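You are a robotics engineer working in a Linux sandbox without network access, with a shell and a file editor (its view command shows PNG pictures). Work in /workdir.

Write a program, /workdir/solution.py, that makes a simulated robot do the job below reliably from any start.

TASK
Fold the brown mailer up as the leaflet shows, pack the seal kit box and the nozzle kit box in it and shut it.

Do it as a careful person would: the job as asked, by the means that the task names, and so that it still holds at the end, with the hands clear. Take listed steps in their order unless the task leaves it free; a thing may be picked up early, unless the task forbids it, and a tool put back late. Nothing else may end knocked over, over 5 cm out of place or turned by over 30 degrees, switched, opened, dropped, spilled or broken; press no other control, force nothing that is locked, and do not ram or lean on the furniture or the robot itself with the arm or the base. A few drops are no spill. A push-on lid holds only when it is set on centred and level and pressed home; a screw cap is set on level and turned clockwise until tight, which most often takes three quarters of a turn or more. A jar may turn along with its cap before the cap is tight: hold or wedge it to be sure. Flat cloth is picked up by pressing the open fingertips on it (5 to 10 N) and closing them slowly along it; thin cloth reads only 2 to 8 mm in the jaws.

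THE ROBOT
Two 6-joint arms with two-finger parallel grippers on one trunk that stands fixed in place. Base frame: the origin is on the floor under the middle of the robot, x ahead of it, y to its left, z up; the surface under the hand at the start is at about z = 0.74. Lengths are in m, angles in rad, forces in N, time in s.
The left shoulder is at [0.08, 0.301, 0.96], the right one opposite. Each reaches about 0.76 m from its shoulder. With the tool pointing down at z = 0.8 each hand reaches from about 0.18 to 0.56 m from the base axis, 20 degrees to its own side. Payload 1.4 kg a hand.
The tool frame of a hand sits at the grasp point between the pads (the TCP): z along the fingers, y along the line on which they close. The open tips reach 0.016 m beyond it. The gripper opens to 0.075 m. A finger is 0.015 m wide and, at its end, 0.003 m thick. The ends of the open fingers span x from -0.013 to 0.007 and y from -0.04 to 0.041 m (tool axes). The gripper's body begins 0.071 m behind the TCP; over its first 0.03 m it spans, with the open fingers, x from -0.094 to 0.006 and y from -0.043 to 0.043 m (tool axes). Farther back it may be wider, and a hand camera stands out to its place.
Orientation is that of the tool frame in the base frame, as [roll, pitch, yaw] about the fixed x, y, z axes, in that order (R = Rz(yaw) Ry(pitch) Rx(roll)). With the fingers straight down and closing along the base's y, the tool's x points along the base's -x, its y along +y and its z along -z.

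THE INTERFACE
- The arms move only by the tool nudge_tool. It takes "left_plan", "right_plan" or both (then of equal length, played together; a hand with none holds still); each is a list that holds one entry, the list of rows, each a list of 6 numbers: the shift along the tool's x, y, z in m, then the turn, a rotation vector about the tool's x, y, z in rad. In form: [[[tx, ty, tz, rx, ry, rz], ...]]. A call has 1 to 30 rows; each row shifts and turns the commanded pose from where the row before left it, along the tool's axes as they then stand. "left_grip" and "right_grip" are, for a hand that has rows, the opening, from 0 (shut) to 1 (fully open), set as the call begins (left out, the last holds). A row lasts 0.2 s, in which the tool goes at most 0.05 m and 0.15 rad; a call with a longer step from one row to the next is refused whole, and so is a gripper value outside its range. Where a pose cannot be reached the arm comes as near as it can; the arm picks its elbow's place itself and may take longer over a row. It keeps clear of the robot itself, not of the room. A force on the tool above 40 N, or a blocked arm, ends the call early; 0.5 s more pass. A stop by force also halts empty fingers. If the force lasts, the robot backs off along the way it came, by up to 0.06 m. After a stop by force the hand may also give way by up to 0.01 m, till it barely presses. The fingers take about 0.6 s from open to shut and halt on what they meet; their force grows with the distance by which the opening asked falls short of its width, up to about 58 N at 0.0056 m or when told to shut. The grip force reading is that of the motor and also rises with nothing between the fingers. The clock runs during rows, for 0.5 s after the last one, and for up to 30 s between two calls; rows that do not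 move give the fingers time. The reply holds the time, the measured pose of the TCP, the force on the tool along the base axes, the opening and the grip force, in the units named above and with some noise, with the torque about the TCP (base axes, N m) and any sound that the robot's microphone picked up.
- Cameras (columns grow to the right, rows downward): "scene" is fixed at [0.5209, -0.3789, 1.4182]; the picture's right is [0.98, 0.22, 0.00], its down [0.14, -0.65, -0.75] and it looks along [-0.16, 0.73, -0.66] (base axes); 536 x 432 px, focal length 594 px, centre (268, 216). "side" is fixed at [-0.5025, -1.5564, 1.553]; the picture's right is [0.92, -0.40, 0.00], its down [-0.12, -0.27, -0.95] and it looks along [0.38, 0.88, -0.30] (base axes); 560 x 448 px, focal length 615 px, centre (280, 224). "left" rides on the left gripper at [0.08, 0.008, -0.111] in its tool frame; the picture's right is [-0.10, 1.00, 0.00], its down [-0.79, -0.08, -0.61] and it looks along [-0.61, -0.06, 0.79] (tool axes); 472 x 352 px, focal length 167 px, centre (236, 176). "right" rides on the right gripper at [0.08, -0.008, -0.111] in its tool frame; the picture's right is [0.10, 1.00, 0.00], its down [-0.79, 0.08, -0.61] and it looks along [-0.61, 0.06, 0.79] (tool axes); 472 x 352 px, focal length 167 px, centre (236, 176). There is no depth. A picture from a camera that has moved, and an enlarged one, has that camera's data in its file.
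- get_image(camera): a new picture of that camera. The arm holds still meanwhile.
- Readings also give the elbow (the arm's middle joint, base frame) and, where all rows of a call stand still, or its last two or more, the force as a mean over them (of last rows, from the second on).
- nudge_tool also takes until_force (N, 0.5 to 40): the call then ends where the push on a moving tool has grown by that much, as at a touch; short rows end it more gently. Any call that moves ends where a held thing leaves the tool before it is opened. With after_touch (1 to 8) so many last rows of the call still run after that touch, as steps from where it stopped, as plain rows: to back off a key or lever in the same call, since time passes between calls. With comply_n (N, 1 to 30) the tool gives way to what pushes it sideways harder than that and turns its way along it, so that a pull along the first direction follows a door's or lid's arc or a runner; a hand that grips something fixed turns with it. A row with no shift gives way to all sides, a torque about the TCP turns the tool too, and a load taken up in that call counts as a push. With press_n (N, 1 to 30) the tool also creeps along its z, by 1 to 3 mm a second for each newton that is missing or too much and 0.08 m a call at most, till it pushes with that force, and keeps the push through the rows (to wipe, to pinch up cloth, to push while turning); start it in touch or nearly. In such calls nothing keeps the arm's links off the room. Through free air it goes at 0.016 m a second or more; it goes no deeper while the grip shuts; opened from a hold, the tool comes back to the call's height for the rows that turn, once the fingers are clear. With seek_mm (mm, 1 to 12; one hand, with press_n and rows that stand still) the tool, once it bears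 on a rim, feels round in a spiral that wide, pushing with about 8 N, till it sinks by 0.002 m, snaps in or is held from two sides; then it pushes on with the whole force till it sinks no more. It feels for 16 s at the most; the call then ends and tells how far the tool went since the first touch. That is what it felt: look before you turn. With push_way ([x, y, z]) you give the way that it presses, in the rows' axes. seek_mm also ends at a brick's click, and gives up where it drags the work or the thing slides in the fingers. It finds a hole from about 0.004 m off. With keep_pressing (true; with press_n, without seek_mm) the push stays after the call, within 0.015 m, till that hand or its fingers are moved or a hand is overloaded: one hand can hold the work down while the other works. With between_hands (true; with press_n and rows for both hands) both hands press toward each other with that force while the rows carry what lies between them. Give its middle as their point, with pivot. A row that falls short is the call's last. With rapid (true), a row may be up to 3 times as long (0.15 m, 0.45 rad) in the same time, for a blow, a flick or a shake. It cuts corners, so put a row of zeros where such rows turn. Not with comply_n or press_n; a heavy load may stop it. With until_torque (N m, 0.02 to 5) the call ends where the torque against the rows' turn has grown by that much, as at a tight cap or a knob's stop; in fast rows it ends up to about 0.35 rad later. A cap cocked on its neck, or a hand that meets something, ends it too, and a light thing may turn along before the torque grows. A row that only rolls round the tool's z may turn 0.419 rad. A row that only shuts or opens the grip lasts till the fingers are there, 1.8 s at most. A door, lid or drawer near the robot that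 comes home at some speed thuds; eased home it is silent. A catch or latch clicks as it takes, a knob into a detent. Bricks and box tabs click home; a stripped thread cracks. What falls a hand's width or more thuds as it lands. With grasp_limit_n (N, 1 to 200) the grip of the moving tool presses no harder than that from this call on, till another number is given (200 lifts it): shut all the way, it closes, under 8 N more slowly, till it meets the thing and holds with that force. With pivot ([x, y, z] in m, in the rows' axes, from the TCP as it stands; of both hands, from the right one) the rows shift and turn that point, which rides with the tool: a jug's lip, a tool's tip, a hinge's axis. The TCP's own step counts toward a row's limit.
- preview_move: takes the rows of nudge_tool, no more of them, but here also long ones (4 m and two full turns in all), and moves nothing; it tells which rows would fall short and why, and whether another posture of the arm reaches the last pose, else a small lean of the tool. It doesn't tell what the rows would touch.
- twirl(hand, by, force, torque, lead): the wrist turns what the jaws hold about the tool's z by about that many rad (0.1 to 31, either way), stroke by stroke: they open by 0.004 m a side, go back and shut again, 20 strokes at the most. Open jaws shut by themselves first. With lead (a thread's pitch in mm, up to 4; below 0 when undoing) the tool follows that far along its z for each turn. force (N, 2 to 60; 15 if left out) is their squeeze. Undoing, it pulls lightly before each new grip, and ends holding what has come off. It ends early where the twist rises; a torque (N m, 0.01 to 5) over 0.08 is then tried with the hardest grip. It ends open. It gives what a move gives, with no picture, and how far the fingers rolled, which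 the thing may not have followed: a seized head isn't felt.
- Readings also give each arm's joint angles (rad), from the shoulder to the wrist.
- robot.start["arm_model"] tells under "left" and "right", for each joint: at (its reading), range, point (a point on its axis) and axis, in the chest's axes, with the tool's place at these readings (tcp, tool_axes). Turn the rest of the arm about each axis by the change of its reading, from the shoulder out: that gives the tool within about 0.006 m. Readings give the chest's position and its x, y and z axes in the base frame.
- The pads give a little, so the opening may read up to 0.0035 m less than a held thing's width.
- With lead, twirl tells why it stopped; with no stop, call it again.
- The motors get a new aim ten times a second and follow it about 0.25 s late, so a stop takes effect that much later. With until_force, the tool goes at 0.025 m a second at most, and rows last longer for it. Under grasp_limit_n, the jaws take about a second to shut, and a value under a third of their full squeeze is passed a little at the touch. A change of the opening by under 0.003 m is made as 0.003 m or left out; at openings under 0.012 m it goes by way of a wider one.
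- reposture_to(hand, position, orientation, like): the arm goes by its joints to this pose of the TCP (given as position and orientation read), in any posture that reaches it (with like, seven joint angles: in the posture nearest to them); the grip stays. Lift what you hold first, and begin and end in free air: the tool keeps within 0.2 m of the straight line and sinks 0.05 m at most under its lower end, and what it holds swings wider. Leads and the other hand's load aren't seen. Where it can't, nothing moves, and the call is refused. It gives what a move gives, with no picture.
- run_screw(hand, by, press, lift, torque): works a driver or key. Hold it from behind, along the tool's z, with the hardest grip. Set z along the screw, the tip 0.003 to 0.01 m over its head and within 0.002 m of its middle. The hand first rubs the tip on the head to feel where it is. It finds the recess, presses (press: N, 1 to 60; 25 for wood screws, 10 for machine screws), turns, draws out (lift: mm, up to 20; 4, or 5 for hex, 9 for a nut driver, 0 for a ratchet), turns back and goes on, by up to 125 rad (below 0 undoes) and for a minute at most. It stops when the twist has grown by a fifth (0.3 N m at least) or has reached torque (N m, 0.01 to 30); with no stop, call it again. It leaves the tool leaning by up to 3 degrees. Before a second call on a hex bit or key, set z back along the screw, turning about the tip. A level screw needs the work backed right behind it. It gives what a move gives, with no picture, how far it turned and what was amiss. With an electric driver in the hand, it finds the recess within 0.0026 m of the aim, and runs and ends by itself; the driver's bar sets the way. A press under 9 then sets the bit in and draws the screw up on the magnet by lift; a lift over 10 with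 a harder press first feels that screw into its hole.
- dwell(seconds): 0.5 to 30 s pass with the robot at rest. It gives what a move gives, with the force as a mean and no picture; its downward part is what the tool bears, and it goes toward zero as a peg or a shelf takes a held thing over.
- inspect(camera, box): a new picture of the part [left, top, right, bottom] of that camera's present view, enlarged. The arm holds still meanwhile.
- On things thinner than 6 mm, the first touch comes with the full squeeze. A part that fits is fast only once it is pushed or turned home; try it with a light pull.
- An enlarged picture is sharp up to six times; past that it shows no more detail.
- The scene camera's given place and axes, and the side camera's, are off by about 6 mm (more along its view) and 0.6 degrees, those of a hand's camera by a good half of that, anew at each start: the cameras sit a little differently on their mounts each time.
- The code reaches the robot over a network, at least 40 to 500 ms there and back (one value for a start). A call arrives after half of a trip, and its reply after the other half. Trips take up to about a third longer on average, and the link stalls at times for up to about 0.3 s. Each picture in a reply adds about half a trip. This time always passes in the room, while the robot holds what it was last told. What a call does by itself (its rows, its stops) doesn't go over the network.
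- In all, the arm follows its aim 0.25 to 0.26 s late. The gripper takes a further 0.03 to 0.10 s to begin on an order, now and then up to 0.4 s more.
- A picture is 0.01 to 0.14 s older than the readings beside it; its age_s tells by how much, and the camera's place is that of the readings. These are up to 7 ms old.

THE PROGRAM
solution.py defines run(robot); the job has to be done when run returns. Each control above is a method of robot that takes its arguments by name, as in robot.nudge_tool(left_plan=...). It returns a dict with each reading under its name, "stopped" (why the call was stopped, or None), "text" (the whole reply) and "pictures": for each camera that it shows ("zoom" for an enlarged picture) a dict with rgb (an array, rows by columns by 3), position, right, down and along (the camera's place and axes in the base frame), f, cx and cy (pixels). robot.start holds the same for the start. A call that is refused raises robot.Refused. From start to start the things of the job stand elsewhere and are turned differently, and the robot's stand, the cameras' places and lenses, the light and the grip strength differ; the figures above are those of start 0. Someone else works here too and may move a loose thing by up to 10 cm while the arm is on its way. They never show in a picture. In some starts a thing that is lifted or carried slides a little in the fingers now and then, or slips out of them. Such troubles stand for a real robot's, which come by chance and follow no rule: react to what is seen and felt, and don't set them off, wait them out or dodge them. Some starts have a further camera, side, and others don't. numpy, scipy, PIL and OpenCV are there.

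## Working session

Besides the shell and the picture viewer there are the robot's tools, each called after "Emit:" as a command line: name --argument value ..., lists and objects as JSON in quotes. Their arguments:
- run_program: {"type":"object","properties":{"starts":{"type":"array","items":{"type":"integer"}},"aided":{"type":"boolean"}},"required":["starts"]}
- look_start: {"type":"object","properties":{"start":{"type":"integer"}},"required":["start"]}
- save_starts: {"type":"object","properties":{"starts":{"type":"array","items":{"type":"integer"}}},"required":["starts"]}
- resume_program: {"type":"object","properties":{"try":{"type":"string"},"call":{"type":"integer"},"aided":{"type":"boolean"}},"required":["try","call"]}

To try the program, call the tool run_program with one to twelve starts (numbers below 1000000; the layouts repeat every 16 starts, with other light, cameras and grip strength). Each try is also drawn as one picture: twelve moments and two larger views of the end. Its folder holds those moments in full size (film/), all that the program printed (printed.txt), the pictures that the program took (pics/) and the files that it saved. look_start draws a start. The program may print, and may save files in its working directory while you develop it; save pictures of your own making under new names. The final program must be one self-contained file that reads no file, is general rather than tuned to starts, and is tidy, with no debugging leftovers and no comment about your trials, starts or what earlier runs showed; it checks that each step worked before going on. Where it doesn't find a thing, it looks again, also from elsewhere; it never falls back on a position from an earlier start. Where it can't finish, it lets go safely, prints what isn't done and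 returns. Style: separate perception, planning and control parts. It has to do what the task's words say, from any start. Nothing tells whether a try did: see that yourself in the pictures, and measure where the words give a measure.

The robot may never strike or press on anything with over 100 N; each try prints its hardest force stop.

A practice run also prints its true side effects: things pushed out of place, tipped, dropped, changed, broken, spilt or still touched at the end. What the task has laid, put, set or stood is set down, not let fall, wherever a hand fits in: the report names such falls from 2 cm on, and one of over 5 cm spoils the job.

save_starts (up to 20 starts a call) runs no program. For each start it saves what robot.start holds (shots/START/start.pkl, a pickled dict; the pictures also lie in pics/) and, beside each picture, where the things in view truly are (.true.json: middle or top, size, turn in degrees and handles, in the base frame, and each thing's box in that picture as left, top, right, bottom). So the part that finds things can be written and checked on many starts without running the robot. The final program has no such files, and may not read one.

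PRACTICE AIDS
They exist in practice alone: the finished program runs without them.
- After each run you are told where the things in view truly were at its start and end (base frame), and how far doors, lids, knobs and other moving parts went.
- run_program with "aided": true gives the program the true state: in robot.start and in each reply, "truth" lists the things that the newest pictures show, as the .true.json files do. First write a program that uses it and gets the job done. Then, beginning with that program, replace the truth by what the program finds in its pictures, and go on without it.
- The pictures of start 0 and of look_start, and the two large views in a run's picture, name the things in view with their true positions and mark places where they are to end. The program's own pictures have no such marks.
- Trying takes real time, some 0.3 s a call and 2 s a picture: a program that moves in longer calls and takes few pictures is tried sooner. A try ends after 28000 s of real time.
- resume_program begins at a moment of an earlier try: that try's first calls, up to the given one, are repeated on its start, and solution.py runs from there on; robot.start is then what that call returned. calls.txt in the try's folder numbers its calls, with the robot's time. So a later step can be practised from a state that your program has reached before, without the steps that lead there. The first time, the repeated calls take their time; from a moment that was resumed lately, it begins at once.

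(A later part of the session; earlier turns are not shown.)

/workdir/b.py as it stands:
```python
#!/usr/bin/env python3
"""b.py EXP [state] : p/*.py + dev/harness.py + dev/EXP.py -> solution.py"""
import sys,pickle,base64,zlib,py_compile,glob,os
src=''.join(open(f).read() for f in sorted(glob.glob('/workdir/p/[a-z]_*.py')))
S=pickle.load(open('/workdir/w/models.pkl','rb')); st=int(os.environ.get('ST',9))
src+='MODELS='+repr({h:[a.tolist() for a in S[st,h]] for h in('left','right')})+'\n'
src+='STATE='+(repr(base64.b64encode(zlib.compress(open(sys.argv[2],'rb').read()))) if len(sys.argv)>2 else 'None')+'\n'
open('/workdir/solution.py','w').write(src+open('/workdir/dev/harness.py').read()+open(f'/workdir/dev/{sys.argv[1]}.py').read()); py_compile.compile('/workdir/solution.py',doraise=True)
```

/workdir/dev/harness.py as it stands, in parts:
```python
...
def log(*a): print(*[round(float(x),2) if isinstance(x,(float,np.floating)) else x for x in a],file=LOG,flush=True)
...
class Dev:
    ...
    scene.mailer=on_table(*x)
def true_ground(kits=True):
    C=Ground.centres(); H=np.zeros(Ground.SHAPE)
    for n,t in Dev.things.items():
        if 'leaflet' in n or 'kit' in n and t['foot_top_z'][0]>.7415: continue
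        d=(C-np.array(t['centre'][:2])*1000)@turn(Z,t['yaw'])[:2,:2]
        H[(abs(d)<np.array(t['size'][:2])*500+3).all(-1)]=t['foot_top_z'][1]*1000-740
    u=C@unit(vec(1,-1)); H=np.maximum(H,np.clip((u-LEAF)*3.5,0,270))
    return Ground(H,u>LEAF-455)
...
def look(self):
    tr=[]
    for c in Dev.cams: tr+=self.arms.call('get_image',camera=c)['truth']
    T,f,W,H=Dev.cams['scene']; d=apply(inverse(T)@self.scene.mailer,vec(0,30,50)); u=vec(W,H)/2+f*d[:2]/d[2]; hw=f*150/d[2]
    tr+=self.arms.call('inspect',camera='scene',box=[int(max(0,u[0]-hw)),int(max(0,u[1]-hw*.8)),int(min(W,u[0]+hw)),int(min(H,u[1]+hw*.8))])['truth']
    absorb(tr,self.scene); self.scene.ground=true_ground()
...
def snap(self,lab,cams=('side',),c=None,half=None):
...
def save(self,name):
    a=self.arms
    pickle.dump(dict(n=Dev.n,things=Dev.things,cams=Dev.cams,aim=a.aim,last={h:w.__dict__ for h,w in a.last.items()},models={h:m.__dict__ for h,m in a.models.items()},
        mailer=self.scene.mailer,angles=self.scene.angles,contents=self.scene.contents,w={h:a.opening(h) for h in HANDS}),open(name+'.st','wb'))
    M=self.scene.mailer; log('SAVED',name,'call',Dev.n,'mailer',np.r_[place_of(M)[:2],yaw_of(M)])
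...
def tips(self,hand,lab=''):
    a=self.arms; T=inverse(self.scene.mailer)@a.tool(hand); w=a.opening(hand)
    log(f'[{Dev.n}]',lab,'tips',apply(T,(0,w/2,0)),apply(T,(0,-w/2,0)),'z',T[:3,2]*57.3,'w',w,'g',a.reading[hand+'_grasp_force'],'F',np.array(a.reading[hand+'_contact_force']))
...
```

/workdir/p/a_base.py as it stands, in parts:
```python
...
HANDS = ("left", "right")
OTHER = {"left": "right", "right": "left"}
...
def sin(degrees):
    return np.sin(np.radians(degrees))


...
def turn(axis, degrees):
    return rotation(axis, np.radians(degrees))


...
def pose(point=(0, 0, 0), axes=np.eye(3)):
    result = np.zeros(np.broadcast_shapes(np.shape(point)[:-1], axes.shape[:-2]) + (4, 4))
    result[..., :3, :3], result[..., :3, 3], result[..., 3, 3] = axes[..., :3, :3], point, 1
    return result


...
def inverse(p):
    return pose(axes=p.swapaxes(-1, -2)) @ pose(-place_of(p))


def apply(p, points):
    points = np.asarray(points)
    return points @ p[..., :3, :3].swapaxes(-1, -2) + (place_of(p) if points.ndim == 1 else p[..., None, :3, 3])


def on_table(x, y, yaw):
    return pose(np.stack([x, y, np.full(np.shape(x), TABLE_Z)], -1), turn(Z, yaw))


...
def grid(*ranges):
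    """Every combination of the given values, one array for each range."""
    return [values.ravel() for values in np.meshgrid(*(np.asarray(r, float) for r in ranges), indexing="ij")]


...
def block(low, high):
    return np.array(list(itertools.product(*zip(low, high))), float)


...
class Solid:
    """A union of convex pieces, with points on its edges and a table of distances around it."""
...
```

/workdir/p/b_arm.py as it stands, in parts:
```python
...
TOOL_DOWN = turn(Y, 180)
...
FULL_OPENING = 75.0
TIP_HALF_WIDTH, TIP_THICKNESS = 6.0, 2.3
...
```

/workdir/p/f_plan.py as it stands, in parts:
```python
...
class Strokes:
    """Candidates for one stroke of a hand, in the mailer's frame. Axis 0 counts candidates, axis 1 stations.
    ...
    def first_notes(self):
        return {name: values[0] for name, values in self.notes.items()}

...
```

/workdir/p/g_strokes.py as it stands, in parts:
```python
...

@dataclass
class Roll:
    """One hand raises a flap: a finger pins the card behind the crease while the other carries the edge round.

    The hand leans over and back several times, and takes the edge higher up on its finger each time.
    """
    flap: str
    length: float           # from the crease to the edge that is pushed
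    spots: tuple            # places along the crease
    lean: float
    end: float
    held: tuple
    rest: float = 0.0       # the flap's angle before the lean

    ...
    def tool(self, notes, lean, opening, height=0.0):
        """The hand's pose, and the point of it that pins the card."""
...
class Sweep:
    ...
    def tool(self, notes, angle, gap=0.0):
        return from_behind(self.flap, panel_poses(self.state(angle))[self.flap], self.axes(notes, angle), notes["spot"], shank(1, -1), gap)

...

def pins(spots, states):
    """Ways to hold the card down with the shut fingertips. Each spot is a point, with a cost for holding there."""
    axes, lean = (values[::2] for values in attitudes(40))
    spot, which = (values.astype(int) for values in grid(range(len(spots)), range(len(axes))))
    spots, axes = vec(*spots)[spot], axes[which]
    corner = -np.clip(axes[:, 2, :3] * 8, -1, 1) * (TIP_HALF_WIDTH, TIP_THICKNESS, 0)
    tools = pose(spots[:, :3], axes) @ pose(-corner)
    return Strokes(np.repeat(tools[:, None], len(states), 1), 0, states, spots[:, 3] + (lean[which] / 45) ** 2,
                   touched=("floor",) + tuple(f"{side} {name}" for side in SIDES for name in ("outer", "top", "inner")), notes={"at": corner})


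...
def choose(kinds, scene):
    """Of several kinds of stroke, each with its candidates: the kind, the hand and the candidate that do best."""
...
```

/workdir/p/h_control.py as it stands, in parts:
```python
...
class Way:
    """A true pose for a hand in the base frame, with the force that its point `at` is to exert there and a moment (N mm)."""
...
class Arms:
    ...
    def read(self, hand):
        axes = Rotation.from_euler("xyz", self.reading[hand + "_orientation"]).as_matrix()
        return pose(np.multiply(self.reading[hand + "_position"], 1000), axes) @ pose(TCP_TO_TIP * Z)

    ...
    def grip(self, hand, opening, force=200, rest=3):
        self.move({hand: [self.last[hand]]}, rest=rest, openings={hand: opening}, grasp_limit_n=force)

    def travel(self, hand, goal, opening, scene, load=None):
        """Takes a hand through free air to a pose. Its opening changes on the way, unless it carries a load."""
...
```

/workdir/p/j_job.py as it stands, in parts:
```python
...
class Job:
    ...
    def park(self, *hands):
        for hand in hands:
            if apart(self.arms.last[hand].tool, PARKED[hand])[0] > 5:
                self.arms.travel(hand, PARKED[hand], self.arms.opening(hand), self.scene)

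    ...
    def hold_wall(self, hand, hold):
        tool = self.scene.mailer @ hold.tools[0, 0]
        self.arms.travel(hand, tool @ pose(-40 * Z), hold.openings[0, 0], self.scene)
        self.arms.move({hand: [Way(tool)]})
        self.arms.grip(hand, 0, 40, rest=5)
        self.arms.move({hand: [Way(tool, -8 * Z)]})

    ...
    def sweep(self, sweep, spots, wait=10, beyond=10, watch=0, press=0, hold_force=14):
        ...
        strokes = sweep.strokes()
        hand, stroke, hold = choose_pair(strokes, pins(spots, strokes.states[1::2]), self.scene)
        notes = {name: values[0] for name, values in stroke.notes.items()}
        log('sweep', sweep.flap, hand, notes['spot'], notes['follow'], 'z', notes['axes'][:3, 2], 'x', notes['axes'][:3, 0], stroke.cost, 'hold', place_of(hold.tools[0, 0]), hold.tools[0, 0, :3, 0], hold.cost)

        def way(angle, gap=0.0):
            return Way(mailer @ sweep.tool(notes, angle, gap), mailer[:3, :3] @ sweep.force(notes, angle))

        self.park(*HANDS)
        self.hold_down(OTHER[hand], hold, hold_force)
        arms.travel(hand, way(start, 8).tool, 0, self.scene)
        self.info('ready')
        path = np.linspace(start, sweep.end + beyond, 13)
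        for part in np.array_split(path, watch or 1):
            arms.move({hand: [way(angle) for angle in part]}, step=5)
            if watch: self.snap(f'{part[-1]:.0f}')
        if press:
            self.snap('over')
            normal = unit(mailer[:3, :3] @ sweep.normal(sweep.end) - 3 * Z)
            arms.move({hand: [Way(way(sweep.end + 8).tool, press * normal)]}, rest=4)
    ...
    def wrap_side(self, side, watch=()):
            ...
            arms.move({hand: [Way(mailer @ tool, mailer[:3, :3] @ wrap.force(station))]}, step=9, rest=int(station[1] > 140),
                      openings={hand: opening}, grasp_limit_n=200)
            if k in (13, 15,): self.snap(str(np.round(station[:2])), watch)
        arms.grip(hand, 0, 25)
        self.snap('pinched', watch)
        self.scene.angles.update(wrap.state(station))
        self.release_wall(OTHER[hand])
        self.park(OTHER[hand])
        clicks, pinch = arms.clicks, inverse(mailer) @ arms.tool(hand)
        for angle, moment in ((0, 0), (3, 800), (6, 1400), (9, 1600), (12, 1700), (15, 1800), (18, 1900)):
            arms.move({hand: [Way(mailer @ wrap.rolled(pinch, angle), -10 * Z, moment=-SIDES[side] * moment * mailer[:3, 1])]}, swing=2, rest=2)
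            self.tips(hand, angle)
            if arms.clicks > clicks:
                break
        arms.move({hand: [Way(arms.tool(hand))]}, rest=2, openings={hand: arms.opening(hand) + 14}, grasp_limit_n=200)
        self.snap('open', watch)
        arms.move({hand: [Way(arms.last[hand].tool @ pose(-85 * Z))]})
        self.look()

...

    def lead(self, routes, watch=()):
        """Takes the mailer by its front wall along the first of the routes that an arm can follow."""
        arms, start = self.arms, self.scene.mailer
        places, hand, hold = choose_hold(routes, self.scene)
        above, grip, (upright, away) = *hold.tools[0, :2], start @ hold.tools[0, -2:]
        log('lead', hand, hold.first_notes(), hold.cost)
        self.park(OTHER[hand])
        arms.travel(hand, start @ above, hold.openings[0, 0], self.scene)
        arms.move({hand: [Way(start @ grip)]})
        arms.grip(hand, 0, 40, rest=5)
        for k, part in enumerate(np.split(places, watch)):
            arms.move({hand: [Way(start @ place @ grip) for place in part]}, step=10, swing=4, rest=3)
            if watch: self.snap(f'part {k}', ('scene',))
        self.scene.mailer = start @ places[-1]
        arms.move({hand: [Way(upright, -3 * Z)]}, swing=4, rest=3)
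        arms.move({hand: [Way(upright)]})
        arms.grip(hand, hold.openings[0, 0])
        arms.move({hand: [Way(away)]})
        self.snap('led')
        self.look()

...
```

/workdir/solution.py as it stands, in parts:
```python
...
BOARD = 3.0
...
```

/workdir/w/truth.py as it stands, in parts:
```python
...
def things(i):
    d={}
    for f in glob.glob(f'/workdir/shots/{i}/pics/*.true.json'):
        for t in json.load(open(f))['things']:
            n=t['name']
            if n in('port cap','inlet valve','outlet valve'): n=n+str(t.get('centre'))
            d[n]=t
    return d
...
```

View /workdir/w/a.png

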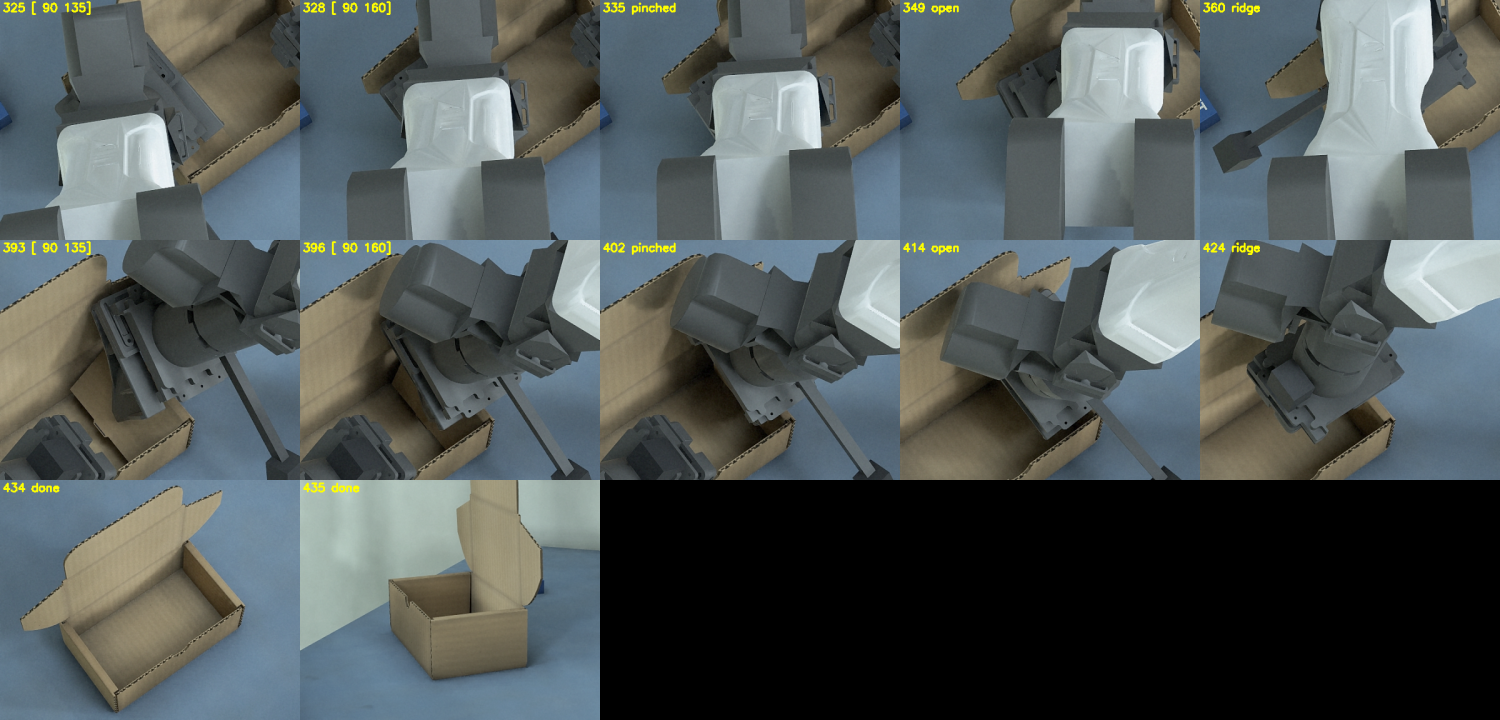

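```bash
cd /workdir
python3 - <<'E'
s=open('p/j_job.py').read()
s=s.replace("        clicks, pinch = arms.clicks, inverse(mailer) @ arms.tool(hand)\n","        pinch = inverse(mailer) @ arms.tool(hand)\n")
s=s.replace("        self.park(*HANDS)\n        self.hold_wall(OTHER[hand], hold)\n","        self.park(*HANDS)\n        self.hold_wall(OTHER[hand], hold)\n        clicks = arms.clicks\n")
s=s.replace("""(18, 1900)):
""","""(18, 1900)):
            if arms.clicks > clicks:
                break
""").replace("""            self.tips(hand, angle)
            if arms.clicks > clicks:
                break
""","")
s=s.replace('''    def lead(self''','''    def pack(self, kit, level):
        arms, scene = self.arms, self.scene
        _, hand, move = choose([(kit, kit_moves(kit, level, scene))], scene)
        above, grasp, _, placed, released, _ = scene.mailer @ move.tools[0]
        log('pack', hand, move.first_notes(), move.cost)
        self.park(OTHER[hand])
        arms.travel(hand, above, FULL_OPENING, scene)
        arms.move({hand: [Way(grasp)]}, rest=1)
        arms.grip(hand, 0, 20, rest=6)
        self.tips(hand, 'grasped')
        arms.move({hand: [Way(pose(30 * Z) @ grasp)]}, rest=3)
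        self.tips(hand, 'lifted')
        arms.travel(hand, pose((70 - level) * Z) @ placed, kit.size[1], scene, (kit.solid(), inverse(grasp) @ kit.place))
        arms.move({hand: [Way(pose(4 * Z) @ placed), Way(placed, -2 * Z)]}, step=6, rest=2)
        self.snap('placed', ('scene',))
        arms.move({hand: [Way(placed)]}, rest=3, openings={hand: move.openings[0, 4]})
        arms.move({hand: [Way(pose((75 - level) * Z) @ placed)]})
        kit.place = placed @ inverse(grasp) @ kit.place
        scene.contents = np.vstack([scene.contents, apply(inverse(scene.mailer) @ kit.place, kit.solid().points)])

    def lead(self''')
open('p/j_job.py','w').write(s)
s=open('p/g_strokes.py').read()
s=s.replace('''def pins(spots''','''def kit_moves(kit, level, scene):
    """Ways to take a kit box across its width and lay it in the middle of the mailer, `level` above its floor."""
    notes = dict(zip(("flip", "pitch", "turn"), grid((0, 180), range(-55, 56, 5), (0, 180))))
    grasps = pose(np.multiply.outer(5 + TIP_HALF_WIDTH * np.abs(sin(notes["pitch"])), Z)) @ turn(Z, notes["flip"]) @ TOOL_DOWN @ turn(Y, notes["pitch"])
    taken = inverse(scene.mailer) @ kit.place @ grasps
    placed = pose((0, -3, BOARD + level), turn(Z, notes["turn"])) @ grasps
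    over = pose((75 - level) * Z) @ placed
    width = kit.size[1]
    return Strokes(np.stack([pose(45 * Z) @ taken, taken, over, placed, placed, over], 1),
                   (FULL_OPENING, FULL_OPENING, width, width, width + 8, width + 8), [scene.angles] * 6,
                   (notes["pitch"] / 35) ** 2, touched=("floor",), notes=notes)


def pins(spots''')
open('p/g_strokes.py','w').write(s)
s=open('p/f_plan.py').read()
s=s.replace('''@dataclass
class Scene:''','''@dataclass
class Kit:
    """A box to be packed. Its frame lies in the middle of its bottom, x along its length."""
    size: tuple
    place: np.ndarray = None

    def solid(self):
        length, width, height = self.size
        return Solid([block((-length / 2, -width / 2, 0), (length / 2, width / 2, height))], 8, 2, 30)


@dataclass
class Scene:''')
open('p/f_plan.py','w').write(s)
s=open('dev/harness.py').read()
s=s.replace("def true_ground(kits=True):","def true_kit(n):\n    t=Dev.things[n+' kit box']; return Kit(tuple(np.array(t['size'])*1000),on_table(*np.array(t['centre'][:2])*1000,t['yaw']))\ndef true_ground(without='-'):")
s=s.replace("if 'leaflet' in n or","if without in n or 'leaflet' in n or")
open('dev/harness.py','w').write(s)
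E
cat > dev/e16.py <<'E'
def main(j):
    Dev.c,Dev.half=(0,0,50),150
    for n,level in(('seal',0),('nozzle',20)):
        k=true_kit(n); log(k.size,Dev.things[n+' kit box']); j.scene.ground=true_ground(n+' kit'); j.pack(k,level); j.park(*HANDS); j.look(); j.snap(n,('scene',))
    j.save('packed')
E
./b.py e16 runs/059_start9/right.st && ./dry.py | tail -17
```

```text
(85.0, 48.0, 20.0) {'name': 'seal kit box', 'centre': [0.574, 0.17, 0.75], 'size': [0.085, 0.048, 0.02], 'yaw': 176.0, 'tilt': 0, 'foot_top_z': [0.74, 0.76]}
ABORT no arm can make the stroke
took 0.21
```

```bash
cd /workdir && ls && wc -l p/*.py dev/*.py
```

```text
__pycache__
b.py
dev
dry.py
lg.sh
mk.py
mk.sh
p
pics
runs
sh.py
shots
solution.py
src
start0
w
   175 p/a_base.py
   128 p/b_arm.py
    89 p/c_mailer.py
    39 p/d_calib.py
   259 p/f_plan.py
   319 p/g_strokes.py
   141 p/h_control.py
   247 p/j_job.py
    20 dev/d1.py
    12 dev/dbg.py
     7 dev/e1.py
    23 dev/e10.py
    10 dev/e11.py
    12 dev/e12.py
    24 dev/e13.py
     9 dev/e14.py
     5 dev/e15.py
     5 dev/e16.py
     3 dev/e2.py
     8 dev/e3.py
     9 dev/e4.py
     4 dev/e5.py
    16 dev/e6.py
     6 dev/e7.py
    13 dev/e8.py
    13 dev/e9.py
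   115 dev/harness.py
  1711 total
```

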